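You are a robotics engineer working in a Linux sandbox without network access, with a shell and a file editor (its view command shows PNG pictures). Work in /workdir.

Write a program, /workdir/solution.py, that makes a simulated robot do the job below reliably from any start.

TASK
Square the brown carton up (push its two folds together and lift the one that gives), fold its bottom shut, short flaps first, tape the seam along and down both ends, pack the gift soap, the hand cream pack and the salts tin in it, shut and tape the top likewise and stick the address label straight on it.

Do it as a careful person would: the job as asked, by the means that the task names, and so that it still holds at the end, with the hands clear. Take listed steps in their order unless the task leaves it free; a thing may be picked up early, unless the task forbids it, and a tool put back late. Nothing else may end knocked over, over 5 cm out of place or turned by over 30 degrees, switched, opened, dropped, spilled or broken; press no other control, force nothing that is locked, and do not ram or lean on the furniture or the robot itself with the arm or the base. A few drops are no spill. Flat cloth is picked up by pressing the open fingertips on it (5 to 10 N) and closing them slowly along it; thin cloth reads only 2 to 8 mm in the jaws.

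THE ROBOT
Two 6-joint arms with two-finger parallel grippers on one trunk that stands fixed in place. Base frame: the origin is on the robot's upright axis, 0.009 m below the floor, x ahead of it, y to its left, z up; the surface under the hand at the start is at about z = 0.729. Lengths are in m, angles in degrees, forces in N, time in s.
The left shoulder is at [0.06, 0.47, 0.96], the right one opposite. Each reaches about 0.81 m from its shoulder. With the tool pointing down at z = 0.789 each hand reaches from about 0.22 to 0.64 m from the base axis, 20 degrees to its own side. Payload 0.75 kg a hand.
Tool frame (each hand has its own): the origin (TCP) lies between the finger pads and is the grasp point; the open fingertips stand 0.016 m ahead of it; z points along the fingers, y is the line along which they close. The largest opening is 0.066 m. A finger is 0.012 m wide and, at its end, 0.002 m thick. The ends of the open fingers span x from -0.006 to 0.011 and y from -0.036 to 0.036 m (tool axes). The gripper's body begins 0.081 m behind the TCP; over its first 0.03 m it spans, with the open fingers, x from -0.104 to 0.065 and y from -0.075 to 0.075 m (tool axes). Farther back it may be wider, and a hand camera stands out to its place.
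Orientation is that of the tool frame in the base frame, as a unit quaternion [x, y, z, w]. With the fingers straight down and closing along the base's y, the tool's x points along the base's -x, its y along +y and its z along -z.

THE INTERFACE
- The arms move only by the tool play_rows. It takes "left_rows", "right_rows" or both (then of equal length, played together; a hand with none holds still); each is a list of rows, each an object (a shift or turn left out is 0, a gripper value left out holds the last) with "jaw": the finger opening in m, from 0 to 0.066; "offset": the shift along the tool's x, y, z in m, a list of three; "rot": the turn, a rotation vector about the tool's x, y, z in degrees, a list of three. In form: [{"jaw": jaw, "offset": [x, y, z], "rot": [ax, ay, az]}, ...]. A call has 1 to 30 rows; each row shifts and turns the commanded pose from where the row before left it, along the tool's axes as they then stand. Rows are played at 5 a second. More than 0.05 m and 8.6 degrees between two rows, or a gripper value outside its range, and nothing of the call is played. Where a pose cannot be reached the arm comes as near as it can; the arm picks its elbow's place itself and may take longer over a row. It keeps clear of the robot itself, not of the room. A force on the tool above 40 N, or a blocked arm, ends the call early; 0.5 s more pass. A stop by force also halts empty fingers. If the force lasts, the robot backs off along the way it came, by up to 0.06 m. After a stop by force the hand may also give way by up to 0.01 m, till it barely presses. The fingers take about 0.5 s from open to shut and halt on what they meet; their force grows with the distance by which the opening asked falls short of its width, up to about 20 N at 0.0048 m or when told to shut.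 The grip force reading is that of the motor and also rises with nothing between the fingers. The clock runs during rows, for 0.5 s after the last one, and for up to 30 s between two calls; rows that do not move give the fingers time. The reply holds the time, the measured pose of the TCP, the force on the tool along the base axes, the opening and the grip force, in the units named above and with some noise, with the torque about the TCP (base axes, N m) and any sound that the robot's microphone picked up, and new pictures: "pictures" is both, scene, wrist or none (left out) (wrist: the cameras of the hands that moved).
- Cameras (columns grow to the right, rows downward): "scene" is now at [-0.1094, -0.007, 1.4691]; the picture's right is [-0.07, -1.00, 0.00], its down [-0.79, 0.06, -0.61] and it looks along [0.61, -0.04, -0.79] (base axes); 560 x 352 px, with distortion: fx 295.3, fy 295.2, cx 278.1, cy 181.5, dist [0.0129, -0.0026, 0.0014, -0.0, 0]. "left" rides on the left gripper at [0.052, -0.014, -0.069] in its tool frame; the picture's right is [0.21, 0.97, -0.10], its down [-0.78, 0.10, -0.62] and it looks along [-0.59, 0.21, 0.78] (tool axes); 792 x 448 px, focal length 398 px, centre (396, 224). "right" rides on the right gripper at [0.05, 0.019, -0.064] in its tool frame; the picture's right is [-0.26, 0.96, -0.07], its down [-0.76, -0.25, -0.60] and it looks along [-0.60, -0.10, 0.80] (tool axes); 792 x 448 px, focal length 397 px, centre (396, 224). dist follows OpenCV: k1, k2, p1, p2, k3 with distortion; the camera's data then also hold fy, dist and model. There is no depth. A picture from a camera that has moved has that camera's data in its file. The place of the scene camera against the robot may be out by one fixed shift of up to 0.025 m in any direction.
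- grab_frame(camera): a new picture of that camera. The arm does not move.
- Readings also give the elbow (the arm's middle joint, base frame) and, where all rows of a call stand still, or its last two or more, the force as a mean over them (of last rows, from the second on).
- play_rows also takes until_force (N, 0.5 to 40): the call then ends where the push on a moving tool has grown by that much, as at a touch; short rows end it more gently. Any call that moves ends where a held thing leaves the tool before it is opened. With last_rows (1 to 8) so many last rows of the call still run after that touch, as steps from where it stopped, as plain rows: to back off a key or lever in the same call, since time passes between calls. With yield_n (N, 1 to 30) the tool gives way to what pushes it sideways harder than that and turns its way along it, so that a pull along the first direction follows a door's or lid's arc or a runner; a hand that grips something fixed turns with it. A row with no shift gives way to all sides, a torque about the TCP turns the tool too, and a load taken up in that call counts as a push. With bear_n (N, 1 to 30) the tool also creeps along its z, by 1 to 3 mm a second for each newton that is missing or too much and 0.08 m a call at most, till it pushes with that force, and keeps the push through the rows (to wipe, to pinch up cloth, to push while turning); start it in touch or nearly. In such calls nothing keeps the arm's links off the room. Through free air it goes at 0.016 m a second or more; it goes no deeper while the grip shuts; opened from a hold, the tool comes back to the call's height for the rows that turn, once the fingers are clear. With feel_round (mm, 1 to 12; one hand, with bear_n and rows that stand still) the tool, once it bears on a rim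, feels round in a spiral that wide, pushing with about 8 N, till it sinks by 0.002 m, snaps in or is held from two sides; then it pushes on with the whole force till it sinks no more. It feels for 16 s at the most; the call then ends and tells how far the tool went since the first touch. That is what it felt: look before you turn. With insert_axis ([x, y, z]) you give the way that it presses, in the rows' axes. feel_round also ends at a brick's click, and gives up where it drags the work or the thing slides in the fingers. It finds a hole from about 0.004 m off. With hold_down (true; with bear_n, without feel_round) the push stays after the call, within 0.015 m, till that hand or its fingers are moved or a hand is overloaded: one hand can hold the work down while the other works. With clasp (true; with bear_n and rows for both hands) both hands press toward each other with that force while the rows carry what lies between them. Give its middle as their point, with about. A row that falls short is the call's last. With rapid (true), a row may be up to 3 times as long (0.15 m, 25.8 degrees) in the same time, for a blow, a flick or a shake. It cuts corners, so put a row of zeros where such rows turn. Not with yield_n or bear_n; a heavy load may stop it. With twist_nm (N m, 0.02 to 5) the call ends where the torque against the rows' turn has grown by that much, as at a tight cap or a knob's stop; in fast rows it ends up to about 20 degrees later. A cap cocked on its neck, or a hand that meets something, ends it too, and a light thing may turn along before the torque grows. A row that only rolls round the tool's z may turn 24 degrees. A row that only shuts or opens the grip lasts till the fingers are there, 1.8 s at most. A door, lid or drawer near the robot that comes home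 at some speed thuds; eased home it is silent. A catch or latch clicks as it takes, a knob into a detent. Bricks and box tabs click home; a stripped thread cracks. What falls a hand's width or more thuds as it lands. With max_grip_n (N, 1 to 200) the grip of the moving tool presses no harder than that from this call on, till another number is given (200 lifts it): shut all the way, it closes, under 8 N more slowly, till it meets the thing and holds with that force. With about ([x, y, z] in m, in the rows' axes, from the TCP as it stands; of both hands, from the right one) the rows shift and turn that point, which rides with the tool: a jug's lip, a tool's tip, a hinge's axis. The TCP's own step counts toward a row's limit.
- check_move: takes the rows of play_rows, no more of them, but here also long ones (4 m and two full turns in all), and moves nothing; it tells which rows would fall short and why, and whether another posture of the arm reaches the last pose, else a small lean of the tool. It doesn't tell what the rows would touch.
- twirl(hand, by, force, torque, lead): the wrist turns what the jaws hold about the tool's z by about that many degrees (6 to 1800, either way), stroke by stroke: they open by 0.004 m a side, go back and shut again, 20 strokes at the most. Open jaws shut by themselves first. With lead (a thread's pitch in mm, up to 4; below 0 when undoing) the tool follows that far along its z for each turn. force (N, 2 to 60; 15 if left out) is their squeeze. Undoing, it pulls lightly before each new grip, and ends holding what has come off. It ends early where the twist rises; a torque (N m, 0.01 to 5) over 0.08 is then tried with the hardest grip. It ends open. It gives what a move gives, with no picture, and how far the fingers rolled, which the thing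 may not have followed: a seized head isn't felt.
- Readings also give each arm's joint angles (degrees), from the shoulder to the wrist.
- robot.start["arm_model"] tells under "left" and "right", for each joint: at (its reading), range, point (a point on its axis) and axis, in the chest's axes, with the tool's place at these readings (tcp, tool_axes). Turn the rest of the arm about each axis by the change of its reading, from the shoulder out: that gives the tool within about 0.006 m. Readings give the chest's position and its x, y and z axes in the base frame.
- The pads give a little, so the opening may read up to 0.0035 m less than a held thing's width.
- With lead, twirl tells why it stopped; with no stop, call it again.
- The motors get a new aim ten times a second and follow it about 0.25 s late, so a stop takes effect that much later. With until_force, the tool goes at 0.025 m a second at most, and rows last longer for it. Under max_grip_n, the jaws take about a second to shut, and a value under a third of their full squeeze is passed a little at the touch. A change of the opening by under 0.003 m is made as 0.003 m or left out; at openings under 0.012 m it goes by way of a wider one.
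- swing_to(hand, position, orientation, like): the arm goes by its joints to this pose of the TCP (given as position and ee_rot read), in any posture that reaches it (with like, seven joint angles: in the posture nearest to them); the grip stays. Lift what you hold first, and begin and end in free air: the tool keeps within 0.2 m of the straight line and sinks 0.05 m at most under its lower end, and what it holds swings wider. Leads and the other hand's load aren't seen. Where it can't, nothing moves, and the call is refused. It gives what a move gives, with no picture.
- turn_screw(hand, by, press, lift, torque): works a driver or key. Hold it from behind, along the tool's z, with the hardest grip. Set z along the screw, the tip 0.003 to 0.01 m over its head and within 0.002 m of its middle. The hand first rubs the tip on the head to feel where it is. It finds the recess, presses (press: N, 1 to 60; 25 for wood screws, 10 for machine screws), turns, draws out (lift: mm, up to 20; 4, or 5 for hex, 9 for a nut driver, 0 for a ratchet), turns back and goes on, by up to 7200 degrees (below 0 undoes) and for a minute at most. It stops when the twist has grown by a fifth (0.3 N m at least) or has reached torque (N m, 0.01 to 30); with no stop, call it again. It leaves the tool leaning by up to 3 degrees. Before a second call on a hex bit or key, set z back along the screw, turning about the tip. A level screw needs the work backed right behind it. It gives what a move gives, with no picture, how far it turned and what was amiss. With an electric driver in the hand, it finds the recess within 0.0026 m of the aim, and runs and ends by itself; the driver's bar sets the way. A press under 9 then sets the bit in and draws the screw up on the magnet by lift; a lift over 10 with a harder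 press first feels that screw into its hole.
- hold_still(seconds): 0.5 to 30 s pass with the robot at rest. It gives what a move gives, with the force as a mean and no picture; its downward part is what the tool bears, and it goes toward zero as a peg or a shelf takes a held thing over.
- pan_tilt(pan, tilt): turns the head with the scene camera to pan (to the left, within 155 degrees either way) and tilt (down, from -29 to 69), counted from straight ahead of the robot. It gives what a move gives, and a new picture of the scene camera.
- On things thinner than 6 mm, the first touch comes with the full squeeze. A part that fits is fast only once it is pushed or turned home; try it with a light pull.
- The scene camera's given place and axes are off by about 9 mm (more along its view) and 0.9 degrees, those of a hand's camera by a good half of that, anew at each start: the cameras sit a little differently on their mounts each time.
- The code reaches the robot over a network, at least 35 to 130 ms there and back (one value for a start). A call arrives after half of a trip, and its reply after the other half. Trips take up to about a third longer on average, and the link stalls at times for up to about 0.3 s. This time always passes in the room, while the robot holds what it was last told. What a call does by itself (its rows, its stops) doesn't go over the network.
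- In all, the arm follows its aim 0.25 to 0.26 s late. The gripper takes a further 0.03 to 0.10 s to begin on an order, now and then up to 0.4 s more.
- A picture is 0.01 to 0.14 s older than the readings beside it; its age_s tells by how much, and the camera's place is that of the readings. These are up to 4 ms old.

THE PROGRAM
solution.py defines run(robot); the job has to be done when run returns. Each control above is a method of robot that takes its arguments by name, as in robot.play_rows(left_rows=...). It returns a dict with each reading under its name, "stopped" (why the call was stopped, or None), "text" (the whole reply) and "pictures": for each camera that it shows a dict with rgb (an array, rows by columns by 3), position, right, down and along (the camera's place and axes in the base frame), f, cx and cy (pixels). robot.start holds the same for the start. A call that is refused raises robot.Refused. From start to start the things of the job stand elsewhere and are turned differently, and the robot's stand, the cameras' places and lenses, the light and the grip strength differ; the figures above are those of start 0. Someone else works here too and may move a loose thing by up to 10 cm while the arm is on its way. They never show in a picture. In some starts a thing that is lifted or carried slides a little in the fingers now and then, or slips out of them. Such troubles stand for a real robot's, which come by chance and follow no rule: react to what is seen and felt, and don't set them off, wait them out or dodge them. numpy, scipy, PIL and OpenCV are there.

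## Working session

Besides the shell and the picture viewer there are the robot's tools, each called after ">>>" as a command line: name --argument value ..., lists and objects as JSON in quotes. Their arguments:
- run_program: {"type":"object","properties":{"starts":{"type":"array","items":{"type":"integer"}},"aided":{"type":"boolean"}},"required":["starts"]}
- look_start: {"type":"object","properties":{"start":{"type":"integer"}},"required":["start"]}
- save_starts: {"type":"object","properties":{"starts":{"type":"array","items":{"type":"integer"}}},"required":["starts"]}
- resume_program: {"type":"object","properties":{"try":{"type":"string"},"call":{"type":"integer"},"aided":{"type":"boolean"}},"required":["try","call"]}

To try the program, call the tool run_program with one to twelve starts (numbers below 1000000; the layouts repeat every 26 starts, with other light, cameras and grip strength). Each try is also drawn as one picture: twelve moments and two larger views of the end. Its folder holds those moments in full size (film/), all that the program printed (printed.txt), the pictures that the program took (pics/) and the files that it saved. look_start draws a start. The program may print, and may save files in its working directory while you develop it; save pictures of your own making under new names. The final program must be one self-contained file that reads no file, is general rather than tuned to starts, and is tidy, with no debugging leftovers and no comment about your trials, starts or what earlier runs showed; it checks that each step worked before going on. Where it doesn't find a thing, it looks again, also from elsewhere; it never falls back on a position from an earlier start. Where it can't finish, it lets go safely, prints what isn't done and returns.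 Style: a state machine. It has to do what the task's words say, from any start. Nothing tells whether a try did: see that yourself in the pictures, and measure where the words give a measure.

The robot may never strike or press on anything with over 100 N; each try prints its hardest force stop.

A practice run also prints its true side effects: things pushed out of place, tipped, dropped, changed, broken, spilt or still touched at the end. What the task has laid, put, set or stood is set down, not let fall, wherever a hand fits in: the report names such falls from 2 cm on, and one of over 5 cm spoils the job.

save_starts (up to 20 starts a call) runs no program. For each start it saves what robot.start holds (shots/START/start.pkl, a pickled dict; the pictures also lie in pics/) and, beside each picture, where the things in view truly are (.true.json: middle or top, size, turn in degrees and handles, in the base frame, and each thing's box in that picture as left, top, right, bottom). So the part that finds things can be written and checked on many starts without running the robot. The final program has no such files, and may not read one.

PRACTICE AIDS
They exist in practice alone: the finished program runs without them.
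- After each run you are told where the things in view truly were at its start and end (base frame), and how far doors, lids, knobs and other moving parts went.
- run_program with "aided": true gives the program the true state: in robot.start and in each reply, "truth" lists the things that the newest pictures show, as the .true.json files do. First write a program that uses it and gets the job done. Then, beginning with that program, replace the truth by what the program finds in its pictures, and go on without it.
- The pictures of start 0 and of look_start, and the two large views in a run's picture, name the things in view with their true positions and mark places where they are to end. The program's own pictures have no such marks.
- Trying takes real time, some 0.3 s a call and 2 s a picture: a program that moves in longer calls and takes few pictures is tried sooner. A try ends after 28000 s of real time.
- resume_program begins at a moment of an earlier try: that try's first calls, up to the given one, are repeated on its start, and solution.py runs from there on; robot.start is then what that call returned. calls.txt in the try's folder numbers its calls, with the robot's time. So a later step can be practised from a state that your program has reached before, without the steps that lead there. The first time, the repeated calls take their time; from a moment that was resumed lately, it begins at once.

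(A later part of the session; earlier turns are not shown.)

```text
truly, at the start (base frame, m): brown carton middle [0.427, 0.041, 0.716], turned -84.0 degrees; gift soap middle [0.398, 0.246, 0.736], turned 99.0 degrees; brown carton inside top [0.383, 0.036, 0.793], turned -84.0 degrees; hand cream pack middle [0.479, 0.251, 0.735], turned 94.0 degrees; salts tin middle [0.549, 0.286, 0.741], turned 65.0 degrees; address label middle [0.462, -0.481, 0.798], turned -95.0 degrees; brown carton back bottom flap middle [0.356, -0.118, 0.725], turned to 0.0 degrees (shut 90.0, open 0.0); brown carton back wall middle [0.444, -0.108, 0.725], turned to 178.0 degrees (shut 90.0, open 0.0); brown carton back top flap middle [0.533, -0.098, 0.725], turned to 0.0 degrees (shut 90.0, open 0.0); red tape gun middle [0.467, -0.335, 0.751], turned -5.0 degrees; brown carton front bottom flap middle [0.339, 0.031, 0.716], turned to 0.0 degrees (shut 90.0, open 0.0); brown carton left bottom flap middle [0.339, 0.066, 0.723], turned to 0.0 degrees (shut 90.0, open 0.0); brown carton left wall middle [0.423, 0.076, 0.723], turned to 2.0 degrees (shut 90.0, open 0.0); order tray middle [0.479, 0.268, 0.72], turned -85.0 degrees; brown carton front top flap middle [0.516, 0.051, 0.716], turned to 0.0 degrees (shut 90.0, open 0.0); brown carton left top flap middle [0.508, 0.086, 0.723], turned to 0.0 degrees (shut 90.0, open 0.0)
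truly, at the end (base frame, m): brown carton middle [0.426, 0.058, 0.767], turned -24.0 degrees; address label middle [0.393, -0.044, 0.819], turned -113.0 degrees; brown carton left top flap middle [0.331, 0.018, 0.814], turned to 89.9 degrees (shut 90.0, open 0.0); brown carton front top flap middle [0.41, 0.023, 0.817], turned to 90.2 degrees (shut 90.0, open 0.0); brown carton back top flap middle [0.385, -0.05, 0.817], turned to 90.2 degrees (shut 90.0, open 0.0); red tape gun middle [0.471, -0.333, 0.751], turned -2.0 degrees; brown carton back wall middle [0.369, -0.085, 0.767], turned to 92.4 degrees (shut 90.0, open 0.0); order tray middle [0.479, 0.268, 0.72], turned -85.0 degrees; brown carton left wall middle [0.295, 0.032, 0.767], turned to 87.6 degrees (shut 90.0, open 0.0); tape board middle [0.463, -0.41, 0.718], turned -95.0 degrees; brown carton right top flap middle [0.464, -0.044, 0.814], turned to 89.9 degrees (shut 90.0, open 0.0); label feeder middle [0.488, -0.483, 0.76], turned -95.0 degrees; brown carton right wall middle [0.5, -0.058, 0.767], turned to 87.6 degrees (shut 90.0, open 0.0)
truly, parts that move: brown carton back bottom flap turns from 90 (shut) to 0 (open) degrees: 0 at the start, -5 to 90.4 on the way, 90 at the end; brown carton back wall turns from 90 (shut) to 0 (open) degrees: 178 at the start, 45 to 178 on the way, 92.4 at the end; brown carton back top flap turns from 90 (shut) to 0 (open) degrees: 0 at the start, -3.3 to 90.3 on the way, 90.2 at the end; brown carton front bottom flap turns from 90 (shut) to 0 (open) degrees: 0 at the start, 0 to 90.3 on the way, 90 at the end; brown carton left bottom flap turns from 90 (shut) to 0 (open) degrees: 0 at the start, 0 to 145.6 on the way, 89.8 at the end; brown carton left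 wall turns from 90 (shut) to 0 (open) degrees: 2 at the start, 2 to 135 on the way, 87.6 at the end; brown carton front top flap turns from 90 (shut) to 0 (open) degrees: 0 at the start, 0 to 90.3 on the way, 90.2 at the end; brown carton left top flap turns from 90 (shut) to 0 (open) degrees: 0 at the start, 0 to 127.1 on the way, 89.9 at the end

start 169: the program ran to its end; ended at 1115 s after 763 calls; force stops 0; side effects: none; picture: runs/101_start169/film.png
truly, at the start (base frame, m): brown carton middle [0.406, -0.008, 0.726], turned -100.0 degrees; gift soap middle [0.371, 0.337, 0.746], turned 76.0 degrees; brown carton inside top [0.362, 0.0, 0.803], turned -100.0 degrees; hand cream pack middle [0.445, 0.309, 0.745], turned 51.0 degrees; salts tin middle [0.497, 0.264, 0.752], turned -7.0 degrees; address label middle [0.395, -0.5, 0.807], turned -101.0 degrees; brown carton back bottom flap middle [0.291, -0.139, 0.735], turned to 0.0 degrees (shut 90.0, open 0.0); brown carton back wall middle [0.379, -0.155, 0.735], turned to 178.0 degrees (shut 90.0, open 0.0); brown carton front bottom flap middle [0.319, 0.008, 0.726], turned to 0.0 degrees (shut 90.0, open 0.0); brown carton left bottom flap middle [0.329, 0.042, 0.732], turned to 0.0 degrees (shut 90.0, open 0.0); brown carton left wall middle [0.412, 0.027, 0.732], turned to 2.0 degrees (shut 90.0, open 0.0); brown carton back top flap middle [0.466, -0.171, 0.735], turned to 0.0 degrees (shut 90.0, open 0.0); brown carton front top flap middle [0.493, -0.024, 0.726], turned to 0.0 degrees (shut 90.0, open 0.0); order tray middle [0.438, 0.285, 0.73], turned -125.0 degrees; brown carton left top flap middle [0.496, 0.011, 0.732], turned to 0.0 degrees (shut 90.0, open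 0.0); red tape gun middle [0.416, -0.356, 0.761], turned -11.0 degrees
truly, at the end (base frame, m): brown carton middle [0.427, 0.047, 0.777], turned -25.0 degrees; address label middle [0.389, -0.053, 0.829], turned -115.0 degrees; red tape gun middle [0.419, -0.356, 0.761], turned -5.0 degrees; brown carton left top flap middle [0.331, 0.01, 0.823], turned to 89.9 degrees (shut 90.0, open 0.0); brown carton back top flap middle [0.383, -0.06, 0.827], turned to 90.2 degrees (shut 90.0, open 0.0); order tray middle [0.437, 0.285, 0.73], turned -125.0 degrees; brown carton front top flap middle [0.41, 0.013, 0.827], turned to 90.2 degrees (shut 90.0, open 0.0); brown carton back wall middle [0.367, -0.094, 0.776], turned to 92.6 degrees (shut 90.0, open 0.0); tape board middle [0.403, -0.43, 0.728], turned -101.0 degrees; label feeder middle [0.42, -0.505, 0.77], turned -101.0 degrees; brown carton left wall middle [0.295, 0.024, 0.777], turned to 87.4 degrees (shut 90.0, open 0.0); brown carton right top flap middle [0.463, -0.056, 0.823], turned to 89.9 degrees (shut 90.0, open 0.0); brown carton right wall middle [0.498, -0.071, 0.777], turned to 87.4 degrees (shut 90.0, open 0.0)
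truly, parts that move: brown carton back bottom flap turns from 90 (shut) to 0 (open) degrees: 0 at the start, -3.5 to 90.3 on the way, 90 at the end; brown carton back wall turns from 90 (shut) to 0 (open) degrees: 178 at the start, 45 to 178 on the way, 92.6 at the end; brown carton front bottom flap turns from 90 (shut) to 0 (open) degrees: 0 at the start, 0 to 90.3 on the way, 90 at the end; brown carton left bottom flap turns from 90 (shut) to 0 (open) degrees: 0 at the start, 0 to 144.4 on the way, 89.8 at the end; brown carton left wall turns from 90 (shut) to 0 (open) degrees: 2 at the start, 2 to 135 on the way, 87.4 at the end; brown carton back top flap turns from 90 (shut) to 0 (open) degrees: 0 at the start, -0.7 to 90.3 on the way, 90.2 at the end; brown carton front top flap turns from 90 (shut) to 0 (open) degrees: 0 at the start, 0 to 90.3 on the way, 90.2 at the end; brown carton left top flap turns from 90 (shut) to 0 (open) degrees: 0 at the start, 0 to 127.2 on the way, 89.9 at the end

start 170: the program ran to its end; ended at 1151 s after 746 calls; force stops 0; side effects: none; picture: runs/101_start170/film.png
truly, at the start (base frame, m): brown carton middle [0.486, 0.127, 0.725], turned -89.0 degrees; gift soap middle [0.548, 0.424, 0.745], turned -101.0 degrees; brown carton inside top [0.442, 0.127, 0.802], turned -89.0 degrees; hand cream pack middle [0.474, 0.459, 0.745], turned -134.0 degrees; salts tin middle [0.416, 0.515, 0.752], turned 142.0 degrees; address label middle [0.588, -0.365, 0.807], turned -85.0 degrees; brown carton back bottom flap middle [0.4, -0.024, 0.734], turned to 0.1 degrees (shut 90.0, open 0.0); brown carton front bottom flap middle [0.398, 0.126, 0.725], turned to -0.1 degrees (shut 90.0, open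 0.0); brown carton left bottom flap middle [0.401, 0.161, 0.732], turned to 0.1 degrees (shut 90.0, open 0.0); brown carton back wall middle [0.489, -0.022, 0.734], turned to 178.0 degrees (shut 90.0, open 0.0); brown carton left wall middle [0.486, 0.163, 0.732], turned to 2.0 degrees (shut 90.0, open 0.0); order tray middle [0.483, 0.459, 0.729], turned 56.0 degrees; brown carton back top flap middle [0.577, -0.021, 0.734], turned to 0.1 degrees (shut 90.0, open 0.0); brown carton front top flap middle [0.575, 0.129, 0.725], turned to -0.1 degrees (shut 90.0, open 0.0); brown carton left top flap middle [0.571, 0.164, 0.732], turned to 0.1 degrees (shut 90.0, open 0.0); red tape gun middle [0.57, -0.221, 0.76], turned 5.0 degrees
truly, at the end (base frame, m): brown carton middle [0.415, 0.056, 0.776], turned -24.0 degrees; address label middle [0.381, -0.045, 0.828], turned -112.0 degrees; brown carton left top flap middle [0.32, 0.016, 0.823], turned to 89.9 degrees (shut 90.0, open 0.0); brown carton front top flap middle [0.4, 0.021, 0.826], turned to 90.2 degrees (shut 90.0, open 0.0); brown carton back top flap middle [0.375, -0.052, 0.826], turned to 90.2 degrees (shut 90.0, open 0.0); brown carton back wall middle [0.359, -0.087, 0.776], turned to 92.6 degrees (shut 90.0, open 0.0); brown carton left wall middle [0.285, 0.03, 0.776], turned to 87.4 degrees (shut 90.0, open 0.0); brown carton right top flap middle [0.454, -0.046, 0.823], turned to 89.9 degrees (shut 90.0, open 0.0); brown carton right wall middle [0.489, -0.06, 0.776], turned to 87.4 degrees (shut 90.0, open 0.0); order tray middle [0.483, 0.459, 0.729], turned 56.0 degrees; brown carton front bottom flap middle [0.4, 0.021, 0.725], turned to 90.0 degrees (shut 90.0, open 0.0); brown carton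 back bottom flap middle [0.375, -0.052, 0.725], turned to 90.0 degrees (shut 90.0, open 0.0); red tape gun middle [0.568, -0.223, 0.76], turned 10.0 degrees; tape board middle [0.578, -0.296, 0.727], turned -85.0 degrees; label feeder middle [0.614, -0.363, 0.769], turned -85.0 degrees
truly, parts that move: brown carton back bottom flap turns from 90 (shut) to 0 (open) degrees: 0.1 at the start, -6.2 to 90.2 on the way, 90 at the end; brown carton front bottom flap turns from 90 (shut) to 0 (open) degrees: -0.1 at the start, -0.1 to 90.3 on the way, 90 at the end; brown carton left bottom flap turns from 90 (shut) to 0 (open) degrees: 0.1 at the start, 0.1 to 145.4 on the way, 89.8 at the end; brown carton back wall turns from 90 (shut) to 0 (open) degrees: 178 at the start, 45.1 to 178 on the way, 92.6 at the end; brown carton left wall turns from 90 (shut) to 0 (open) degrees: 2 at the start, 2 to 134.9 on the way, 87.4 at the end; brown carton back top flap turns from 90 (shut) to 0 (open) degrees: 0.1 at the start, -1.6 to 90.3 on the way, 90.2 at the end; brown carton front top flap turns from 90 (shut) to 0 (open) degrees: -0.1 at the start, -0.1 to 90.3 on the way, 90.2 at the end; brown carton left top flap turns from 90 (shut) to 0 (open) degrees: 0.1 at the start, 0.1 to 124.7 on the way, 89.9 at the end

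start 171: the program ran to its end; ended at 1167 s after 768 calls; force stops 0; side effects: none; picture: runs/101_start171/film.png
truly, at the start (base frame, m): brown carton middle [0.483, 0.067, 0.73], turned -94.0 degrees; gift soap middle [0.403, 0.439, 0.748], turned -168.0 degrees; brown carton inside top [0.438, 0.07, 0.807], turned -94.0 degrees; hand cream pack middle [0.458, 0.381, 0.751], turned 23.0 degrees; salts tin middle [0.491, 0.307, 0.755], turned 43.0 degrees; address label middle [0.509, -0.408, 0.812], turned -95.0 degrees; brown carton back bottom flap middle [0.384, -0.077, 0.74], turned to 0.0 degrees (shut 90.0, open 0.0); brown carton back wall middle [0.472, -0.083, 0.74], turned to 178.0 degrees (shut 90.0, open 0.0); brown carton front bottom flap middle [0.394, 0.073, 0.73], turned to 0.0 degrees (shut 90.0, open 0.0); brown carton left bottom flap middle [0.4, 0.108, 0.737], turned to 0.0 degrees (shut 90.0, open 0.0); brown carton left wall middle [0.485, 0.102, 0.737], turned to 2.0 degrees (shut 90.0, open 0.0); order tray middle [0.451, 0.369, 0.734], turned -153.0 degrees; brown carton back top flap middle [0.561, -0.089, 0.74], turned to 0.0 degrees (shut 90.0, open 0.0); brown carton front top flap middle [0.571, 0.061, 0.73], turned to 0.0 degrees (shut 90.0, open 0.0); brown carton left top flap middle [0.57, 0.096, 0.737], turned to 0.0 degrees (shut 90.0, open 0.0); red tape gun middle [0.516, -0.263, 0.766], turned -5.0 degrees
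truly, at the end (base frame, m): brown carton middle [0.412, 0.054, 0.781], turned -25.0 degrees; address label middle [0.378, -0.047, 0.834], turned -114.0 degrees; brown carton back top flap middle [0.369, -0.053, 0.832], turned to 90.2 degrees (shut 90.0, open 0.0); brown carton left top flap middle [0.316, 0.015, 0.828], turned to 89.9 degrees (shut 90.0, open 0.0); brown carton back wall middle [0.353, -0.088, 0.781], turned to 92.6 degrees (shut 90.0, open 0.0); brown carton front top flap middle [0.396, 0.019, 0.832], turned to 90.2 degrees (shut 90.0, open 0.0); brown carton left wall middle [0.281, 0.03, 0.781], turned to 87.4 degrees (shut 90.0, open 0.0); order tray middle [0.451, 0.369, 0.734], turned -153.0 degrees; brown carton right top flap middle [0.449, -0.049, 0.828], turned to 89.9 degrees (shut 90.0, open 0.0); red tape gun middle [0.517, -0.259, 0.766], turned 4.0 degrees; label feeder middle [0.535, -0.411, 0.774], turned -95.0 degrees; tape board middle [0.511, -0.338, 0.733], turned -95.0 degrees; brown carton right wall middle [0.484, -0.064, 0.781], turned to 87.4 degrees (shut 90.0, open 0.0)
truly, parts that move: brown carton back bottom flap turns from 90 (shut) to 0 (open) degrees: 0 at the start, -3.8 to 90.3 on the way, 90 at the end; brown carton back wall turns from 90 (shut) to 0 (open) degrees: 178 at the start, 45 to 178 on the way, 92.6 at the end; brown carton front bottom flap turns from 90 (shut) to 0 (open) degrees: 0 at the start, 0 to 90.3 on the way, 90 at the end; brown carton left bottom flap turns from 90 (shut) to 0 (open) degrees: 0 at the start, 0 to 147.2 on the way, 89.8 at the end; brown carton left wall turns from 90 (shut) to 0 (open) degrees: 2 at the start, 2 to 135 on the way, 87.4 at the end; brown carton back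 top flap turns from 90 (shut) to 0 (open) degrees: 0 at the start, -2.1 to 90.3 on the way, 90.2 at the end; brown carton front top flap turns from 90 (shut) to 0 (open) degrees: 0 at the start, 0 to 90.3 on the way, 90.2 at the end; brown carton left top flap turns from 90 (shut) to 0 (open) degrees: 0 at the start, 0 to 127.1 on the way, 89.9 at the end

start 172: the program ran to its end; ended at 1168 s after 750 calls; force stops 0; side effects: none; picture: runs/101_start172/film.png
truly, at the start (base frame, m): brown carton middle [0.357, 0.097, 0.722], turned -89.0 degrees; gift soap middle [0.412, 0.348, 0.741], turned 149.0 degrees; brown carton inside top [0.312, 0.096, 0.799], turned -89.0 degrees; hand cream pack middle [0.444, 0.409, 0.742], turned 142.0 degrees; salts tin middle [0.444, 0.482, 0.747], turned 20.0 degrees; address label middle [0.393, -0.422, 0.803], turned -95.0 degrees; brown carton back wall middle [0.359, -0.053, 0.731], turned to 178.0 degrees (shut 90.0, open 0.0); brown carton back bottom flap middle [0.27, -0.054, 0.731], turned to 0.0 degrees (shut 90.0, open 0.0); brown carton back top flap middle [0.448, -0.052, 0.731], turned to 0.0 degrees (shut 90.0, open 0.0); order tray middle [0.433, 0.411, 0.726], turned -10.0 degrees; brown carton front bottom flap middle [0.268, 0.095, 0.722], turned to 0.0 degrees (shut 90.0, open 0.0); brown carton left wall middle [0.356, 0.132, 0.728], turned to 2.0 degrees (shut 90.0, open 0.0); brown carton front top flap middle [0.445, 0.098, 0.722], turned to 0.0 degrees (shut 90.0, open 0.0); brown carton left bottom flap middle [0.271, 0.131, 0.728], turned to 0.0 degrees (shut 90.0, open 0.0); brown carton left top flap middle [0.441, 0.133, 0.728], turned to 0.0 degrees (shut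 90.0, open 0.0); red tape gun middle [0.399, -0.277, 0.757], turned -5.0 degrees
truly, at the end (base frame, m): brown carton middle [0.422, 0.062, 0.773], turned -25.0 degrees; address label middle [0.388, -0.041, 0.825], turned -114.0 degrees; red tape gun middle [0.417, -0.273, 0.757], turned -4.0 degrees; label feeder middle [0.419, -0.424, 0.766], turned -95.0 degrees; tape board middle [0.394, -0.352, 0.724], turned -95.0 degrees; brown carton back top flap middle [0.379, -0.046, 0.823], turned to 90.2 degrees (shut 90.0, open 0.0); brown carton back wall middle [0.363, -0.08, 0.772], turned to 92.4 degrees (shut 90.0, open 0.0); brown carton left top flap middle [0.326, 0.023, 0.819], turned to 89.9 degrees (shut 90.0, open 0.0); brown carton right top flap middle [0.459, -0.041, 0.819], turned to 89.9 degrees (shut 90.0, open 0.0); brown carton front top flap middle [0.406, 0.027, 0.823], turned to 90.2 degrees (shut 90.0, open 0.0); order tray middle [0.433, 0.411, 0.726], turned -10.0 degrees; brown carton left wall middle [0.291, 0.037, 0.773], turned to 87.6 degrees (shut 90.0, open 0.0); brown carton right wall middle [0.494, -0.056, 0.773], turned to 87.6 degrees (shut 90.0, open 0.0)
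truly, parts that move: brown carton back wall turns from 90 (shut) to 0 (open) degrees: 178 at the start, 45 to 178 on the way, 92.4 at the end; brown carton back bottom flap turns from 90 (shut) to 0 (open) degrees: 0 at the start, -6.7 to 90.3 on the way, 90 at the end; brown carton back top flap turns from 90 (shut) to 0 (open) degrees: 0 at the start, -3 to 90.3 on the way, 90.2 at the end; brown carton front bottom flap turns from 90 (shut) to 0 (open) degrees: 0 at the start, 0 to 90.3 on the way, 90 at the end; brown carton left wall turns from 90 (shut) to 0 (open) degrees: 2 at the start, 2 to 135 on the way, 87.6 at the end; brown carton front top flap turns from 90 (shut) to 0 (open) degrees: 0 at the start, 0 to 90.3 on the way, 90.2 at the end; brown carton left bottom flap turns from 90 (shut) to 0 (open) degrees: 0 at the start, 0 to 146.6 on the way, 89.8 at the end; brown carton left top flap turns from 90 (shut) to 0 (open) degrees: 0 at the start, 0 to 126.6 on the way, 89.9 at the end

start 173: the program ran to its end; ended at 1201 s after 791 calls; force stops 0; side effects: none; picture: runs/101_start173/film.png
truly, at the start (base frame, m): brown carton middle [0.394, 0.109, 0.719], turned -108.0 degrees; gift soap middle [0.443, 0.329, 0.737], turned 29.0 degrees; brown carton inside top [0.351, 0.123, 0.796], turned -108.0 degrees; hand cream pack middle [0.361, 0.372, 0.74], turned -129.0 degrees; salts tin middle [0.319, 0.411, 0.743], turned -9.0 degrees; address label middle [0.469, -0.399, 0.801], turned -87.0 degrees; order tray middle [0.389, 0.38, 0.723], turned 55.0 degrees; brown carton left bottom flap middle [0.324, 0.168, 0.726], turned to 0.0 degrees (shut 90.0, open 0.0); brown carton left wall middle [0.405, 0.143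, 0.726], turned to 2.0 degrees (shut 90.0, open 0.0); brown carton front bottom flap middle [0.309, 0.136, 0.719], turned to 0.0 degrees (shut 90.0, open 0.0); brown carton back bottom flap middle [0.264, -0.007, 0.728], turned to 0.0 degrees (shut 90.0, open 0.0); brown carton left top flap middle [0.486, 0.117, 0.726], turned to 0.0 degrees (shut 90.0, open 0.0); brown carton back wall middle [0.349, -0.034, 0.728], turned to 178.0 degrees (shut 90.0, open 0.0); brown carton front top flap middle [0.479, 0.083, 0.719], turned to 0.0 degrees (shut 90.0, open 0.0); brown carton back top flap middle [0.433, -0.06, 0.728], turned to 0.0 degrees (shut 90.0, open 0.0); carton leaflet middle [0.713, 0.388, 0.85], turned -88.0 degrees
truly, at the end (base frame, m): brown carton middle [0.426, 0.055, 0.77], turned -26.0 degrees; address label middle [0.391, -0.048, 0.822], turned -113.0 degrees; brown carton back top flap middle [0.381, -0.052, 0.82], turned to 90.2 degrees (shut 90.0, open 0.0); red tape gun middle [0.459, -0.25, 0.754], turned 8.0 degrees; brown carton left top flap middle [0.329, 0.018, 0.817], turned to 89.9 degrees (shut 90.0, open 0.0); brown carton back wall middle [0.364, -0.086, 0.77], turned to 92.6 degrees (shut 90.0, open 0.0); order tray middle [0.389, 0.38, 0.723], turned 55.0 degrees; label feeder middle [0.495, -0.398, 0.763], turned -87.0 degrees; tape board middle [0.46, -0.33, 0.721], turned -87.0 degrees; brown carton front top flap middle [0.409, 0.02, 0.82], turned to 90.2 degrees (shut 90.0, open 0.0); brown carton right top flap middle [0.461, -0.049, 0.817], turned to 89.9 degrees (shut 90.0, open 0.0); brown carton left wall middle [0.294, 0.033, 0.77], turned to 87.4 degrees (shut 90.0, open 0.0); brown carton right wall middle [0.496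, -0.065, 0.77], turned to 87.4 degrees (shut 90.0, open 0.0); brown carton back bottom flap middle [0.381, -0.052, 0.719], turned to 90.0 degrees (shut 90.0, open 0.0)
truly, parts that move: brown carton left bottom flap turns from 90 (shut) to 0 (open) degrees: 0 at the start, 0 to 145 on the way, 89.8 at the end; brown carton left wall turns from 90 (shut) to 0 (open) degrees: 2 at the start, 2 to 135 on the way, 87.4 at the end; brown carton front bottom flap turns from 90 (shut) to 0 (open) degrees: 0 at the start, 0 to 90.3 on the way, 90 at the end; brown carton back bottom flap turns from 90 (shut) to 0 (open) degrees: 0 at the start, -4.7 to 90.3 on the way, 90 at the end; brown carton left top flap turns from 90 (shut) to 0 (open) degrees: 0 at the start, 0 to 128.1 on the way, 89.9 at the end; brown carton back wall turns from 90 (shut) to 0 (open) degrees: 178 at the start, 45 to 178 on the way, 92.6 at the end; brown carton front top flap turns from 90 (shut) to 0 (open) degrees: 0 at the start, -0.2 to 90.3 on the way, 90.2 at the end; brown carton back top flap turns from 90 (shut) to 0 (open) degrees: 0 at the start, -3.1 to 90.3 on the way, 90.2 at the end
take_gun: the tape gun has slid to the fingertips

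start 174: the program ran to its end; ended at 1163 s after 785 calls; force stops 0; side effects: none; picture: runs/101_start174/film.png
truly, at the start (base frame, m): brown carton middle [0.473, 0.049, 0.727], turned -93.0 degrees; gift soap middle [0.486, 0.284, 0.745], turned -14.0 degrees; brown carton inside top [0.428, 0.052, 0.804], turned -93.0 degrees; hand cream pack middle [0.493, 0.354, 0.748], turned -11.0 degrees; salts tin middle [0.466, 0.421, 0.752], turned -122.0 degrees; address label middle [0.488, -0.442, 0.809], turned -94.0 degrees; brown carton back bottom flap middle [0.375, -0.095, 0.736], turned to 0.0 degrees (shut 90.0, open 0.0); order tray middle [0.489, 0.344, 0.732], turned -1.0 degrees; brown carton back wall middle [0.464, -0.1, 0.736], turned to 178.0 degrees (shut 90.0, open 0.0); brown carton front bottom flap middle [0.384, 0.055, 0.727], turned to 0.0 degrees (shut 90.0, open 0.0); brown carton left bottom flap middle [0.39, 0.089, 0.734], turned to 0.0 degrees (shut 90.0, open 0.0); brown carton back top flap middle [0.552, -0.106, 0.736], turned to 0.0 degrees (shut 90.0, open 0.0); brown carton left wall middle [0.475, 0.084, 0.734], turned to 2.0 degrees (shut 90.0, open 0.0); red tape gun middle [0.49, -0.297, 0.762], turned -4.0 degrees; brown carton front top flap middle [0.561, 0.044, 0.727], turned to 0.0 degrees (shut 90.0, open 0.0); carton leaflet middle [0.752, 0.315, 0.858], turned -89.0 degrees
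truly, at the end (base frame, m): brown carton middle [0.429, 0.051, 0.778], turned -25.0 degrees; address label middle [0.393, -0.051, 0.83], turned -114.0 degrees; brown carton left top flap middle [0.333, 0.012, 0.825], turned to 89.8 degrees (shut 90.0, open 0.0); brown carton front top flap middle [0.413, 0.016, 0.828], turned to 90.1 degrees (shut 90.0, open 0.0); brown carton back top flap middle [0.386, -0.056, 0.828], turned to 90.0 degrees (shut 90.0, open 0.0); brown carton left wall middle [0.298, 0.027, 0.778], turned to 87.5 degrees (shut 90.0, open 0.0); order tray middle [0.489, 0.344, 0.732], turned -1.0 degrees; red tape gun middle [0.493, -0.297, 0.762], turned -2.0 degrees; brown carton back wall middle [0.37, -0.091, 0.778], turned to 92.5 degrees (shut 90.0, open 0.0); label feeder middle [0.514, -0.444, 0.771], turned -94.0 degrees; tape board middle [0.487, -0.372, 0.729], turned -94.0 degrees; brown carton right top flap middle [0.466, -0.052, 0.825], turned to 89.8 degrees (shut 90.0, open 0.0); brown carton right wall middle [0.501, -0.067, 0.778], turned to 87.5 degrees (shut 90.0, open 0.0); brown carton back bottom flap middle [0.386, -0.056, 0.727], turned to 90.0 degrees (shut 90.0, open 0.0)
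truly, parts that move: brown carton back bottom flap turns from 90 (shut) to 0 (open) degrees: 0 at the start, -5.4 to 90.2 on the way, 90 at the end; brown carton back wall turns from 90 (shut) to 0 (open) degrees: 178 at the start, 45 to 178 on the way, 92.5 at the end; brown carton front bottom flap turns from 90 (shut) to 0 (open) degrees: 0 at the start, 0 to 90.3 on the way, 90 at the end; brown carton left bottom flap turns from 90 (shut) to 0 (open) degrees: 0 at the start, 0 to 145.3 on the way, 89.8 at the end; brown carton back top flap turns from 90 (shut) to 0 (open) degrees: 0 at the start, -1 to 90.1 on the way, 90 at the end; brown carton left wall turns from 90 (shut) to 0 (open) degrees: 2 at the start, 2 to 135 on the way, 87.5 at the end; brown carton front top flap turns from 90 (shut) to 0 (open) degrees: 0 at the start, -0.3 to 90.3 on the way, 90.1 at the end; brown carton left top flap turns from 90 (shut) to 0 (open) degrees: 0 at the start, 0 to 123.2 on the way, 89.8 at the end

start 175: the program ran to its end; ended at 1172 s after 782 calls; force stops 0; side effects: none; picture: runs/101_start175/film.png
truly, at the start (base frame, m): gift soap middle [0.319, 0.418, 0.749], turned 69.0 degrees; brown carton inside top [0.306, 0.066, 0.806], turned -87.0 degrees; hand cream pack middle [0.413, 0.371, 0.75], turned 53.0 degrees; salts tin middle [0.483, 0.356, 0.754], turned -176.0 degrees; address label middle [0.461, -0.417, 0.811], turned -81.0 degrees; brown carton back bottom flap middle [0.27, -0.086, 0.738], turned to 0.0 degrees (shut 90.0, open 0.0); brown carton back wall middle [0.359, -0.081, 0.738], turned to 178.0 degrees (shut 90.0, open 0.0); brown carton front bottom flap middle [0.261, 0.064, 0.729], turned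 to 0.0 degrees (shut 90.0, open 0.0); brown carton left bottom flap middle [0.263, 0.099, 0.736], turned to 0.0 degrees (shut 90.0, open 0.0); brown carton left wall middle [0.348, 0.104, 0.736], turned to 2.0 degrees (shut 90.0, open 0.0); brown carton back top flap middle [0.448, -0.075, 0.738], turned to 0.0 degrees (shut 90.0, open 0.0); order tray middle [0.399, 0.384, 0.733], turned -110.0 degrees; brown carton front top flap middle [0.439, 0.074, 0.729], turned to 0.0 degrees (shut 90.0, open 0.0); brown carton left top flap middle [0.433, 0.109, 0.736], turned to 0.0 degrees (shut 90.0, open 0.0); carton leaflet middle [0.671, 0.348, 0.86], turned -86.0 degrees; red tape gun middle [0.431, -0.274, 0.764], turned 9.0 degrees
truly, at the end (base frame, m): brown carton middle [0.419, 0.057, 0.78], turned -25.0 degrees; address label middle [0.383, -0.044, 0.832], turned -115.0 degrees; red tape gun middle [0.43, -0.274, 0.764], turned 12.0 degrees; brown carton left top flap middle [0.323, 0.019, 0.827], turned to 89.9 degrees (shut 90.0, open 0.0); brown carton back top flap middle [0.375, -0.05, 0.83], turned to 90.2 degrees (shut 90.0, open 0.0); brown carton front top flap middle [0.402, 0.023, 0.83], turned to 90.2 degrees (shut 90.0, open 0.0); brown carton back wall middle [0.359, -0.085, 0.78], turned to 92.6 degrees (shut 90.0, open 0.0); order tray middle [0.398, 0.384, 0.733], turned -110.0 degrees; tape board middle [0.445, -0.348, 0.731], turned -81.0 degrees; label feeder middle [0.487, -0.412, 0.773], turned -81.0 degrees; brown carton left wall middle [0.287, 0.034, 0.78], turned to 87.4 degrees (shut 90.0, open 0.0); brown carton right top flap middle [0.455, -0.047, 0.827], turned to 89.9 degrees (shut 90.0, open 0.0); brown carton right wall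 middle [0.49, -0.062, 0.78], turned to 87.4 degrees (shut 90.0, open 0.0); brown carton back bottom flap middle [0.375, -0.05, 0.729], turned to 90.0 degrees (shut 90.0, open 0.0); carton leaflet middle [0.671, 0.348, 0.86], turned -86.0 degrees
truly, parts that move: brown carton back bottom flap turns from 90 (shut) to 0 (open) degrees: 0 at the start, -3.2 to 90.3 on the way, 90 at the end; brown carton back wall turns from 90 (shut) to 0 (open) degrees: 178 at the start, 45 to 178 on the way, 92.6 at the end; brown carton front bottom flap turns from 90 (shut) to 0 (open) degrees: 0 at the start, 0 to 90.3 on the way, 90 at the end; brown carton left bottom flap turns from 90 (shut) to 0 (open) degrees: 0 at the start, 0 to 143.1 on the way, 89.8 at the end; brown carton left wall turns from 90 (shut) to 0 (open) degrees: 2 at the start, 2 to 135 on the way, 87.4 at the end; brown carton back top flap turns from 90 (shut) to 0 (open) degrees: 0 at the start, -2.5 to 90.3 on the way, 90.2 at the end; brown carton front top flap turns from 90 (shut) to 0 (open) degrees: 0 at the start, -0.3 to 90.3 on the way, 90.2 at the end; brown carton left top flap turns from 90 (shut) to 0 (open) degrees: 0 at the start, 0 to 127.7 on the way, 89.9 at the end
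take_good: stopped in row 6 (left hand): the held thing left the tool; the commanded pose is now the measured one

start 176: the program ran to its end; ended at 1211 s after 758 calls; force stops 0; side effects: none; picture: runs/101_start176/film.png
truly, at the start (base frame, m): brown carton middle [0.414, 0.068, 0.715], turned -76.0 degrees; gift soap middle [0.548, 0.294, 0.734], turned -82.0 degrees; brown carton inside top [0.371, 0.057, 0.792], turned -76.0 degrees; hand cream pack middle [0.461, 0.318, 0.734], turned -78.0 degrees; salts tin middle [0.387, 0.282, 0.74], turned -113.0 degrees; address label middle [0.481, -0.449, 0.796], turned -87.0 degrees; order tray middle [0.463, 0.302, 0.719], turned 93.0 degrees; brown carton left wall middle [0.406, 0.102, 0.721], turned to 2.0 degrees (shut 90.0, open 0.0); brown carton left top flap middle [0.488, 0.122, 0.721], turned to 0.0 degrees (shut 90.0, open 0.0); brown carton back bottom flap middle [0.363, -0.099, 0.724], turned to 0.0 degrees (shut 90.0, open 0.0); brown carton left bottom flap middle [0.323, 0.082, 0.721], turned to 0.0 degrees (shut 90.0, open 0.0); brown carton front top flap middle [0.5, 0.089, 0.715], turned to 0.0 degrees (shut 90.0, open 0.0); brown carton front bottom flap middle [0.328, 0.047, 0.715], turned to 0.0 degrees (shut 90.0, open 0.0); brown carton back wall middle [0.449, -0.078, 0.724], turned to 178.0 degrees (shut 90.0, open 0.0); carton leaflet middle [0.735, 0.32, 0.846], turned -91.0 degrees; brown carton back top flap middle [0.536, -0.057, 0.724], turned to 0.0 degrees (shut 90.0, open 0.0)
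truly, at the end (base frame, m): brown carton middle [0.427, 0.055, 0.766], turned -29.0 degrees; address label middle [0.384, -0.049, 0.818], turned -117.0 degrees; brown carton left top flap middle [0.329, 0.022, 0.812], turned to 89.9 degrees (shut 90.0, open 0.0); brown carton front top flap middle [0.409, 0.021, 0.816], turned to 90.2 degrees (shut 90.0, open 0.0); brown carton back top flap middle [0.377, -0.05, 0.816], turned to 90.2 degrees (shut 90.0, open 0.0); red tape gun middle [0.467, -0.302, 0.75], turned 10.0 degrees; brown carton left wall middle [0.295, 0.039, 0.766], turned to 87.4 degrees (shut 90.0, open 0.0); order tray middle [0.463, 0.302, 0.719], turned 93.0 degrees; brown carton back wall middle [0.359, -0.083, 0.765], turned to 92.6 degrees (shut 90.0, open 0.0); brown carton right top flap middle [0.457, -0.051, 0.812], turned to 89.9 degrees (shut 90.0, open 0.0); tape board middle [0.472, -0.38, 0.717], turned -87.0 degrees; label feeder middle [0.507, -0.448, 0.759], turned -87.0 degrees; brown carton right wall middle [0.491, -0.068, 0.766], turned to 87.4 degrees (shut 90.0, open 0.0)
truly, parts that move: brown carton left wall turns from 90 (shut) to 0 (open) degrees: 2 at the start, 2 to 135 on the way, 87.4 at the end; brown carton left top flap turns from 90 (shut) to 0 (open) degrees: 0 at the start, 0 to 127.8 on the way, 89.9 at the end; brown carton back bottom flap turns from 90 (shut) to 0 (open) degrees: 0 at the start, -7.5 to 90.3 on the way, 90 at the end; brown carton left bottom flap turns from 90 (shut) to 0 (open) degrees: 0 at the start, 0 to 146.6 on the way, 89.8 at the end; brown carton front top flap turns from 90 (shut) to 0 (open) degrees: 0 at the start, 0 to 90.3 on the way, 90.2 at the end; brown carton front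 bottom flap turns from 90 (shut) to 0 (open) degrees: 0 at the start, 0 to 90.3 on the way, 90 at the end; brown carton back wall turns from 90 (shut) to 0 (open) degrees: 178 at the start, 45 to 178 on the way, 92.6 at the end; brown carton back top flap turns from 90 (shut) to 0 (open) degrees: 0 at the start, -1 to 90.3 on the way, 90.2 at the end
```

```bash
cd /workdir && ./py fv.py 101
```

```text
runs/101_start165 2 1 
runs/101_start166 2 1 
runs/101_start167 2 2 take_good: stopped in row 6 (left hand): the held thing left the tool; the commanded pose is now the measured one; 
runs/101_start168 2 1 
runs/101_start169 2 1 
runs/101_start170 2 1 
runs/101_start171 2 1 
runs/101_start172 2 1 
runs/101_start173 2 1 take_gun: the tape gun has slid to the fingertips; 
runs/101_start174 2 1 
runs/101_start175 2 2 take_good: stopped in row 6 (left hand): the held thing left the tool; the commanded pose is now the measured one; 
runs/101_start176 2 1 
```

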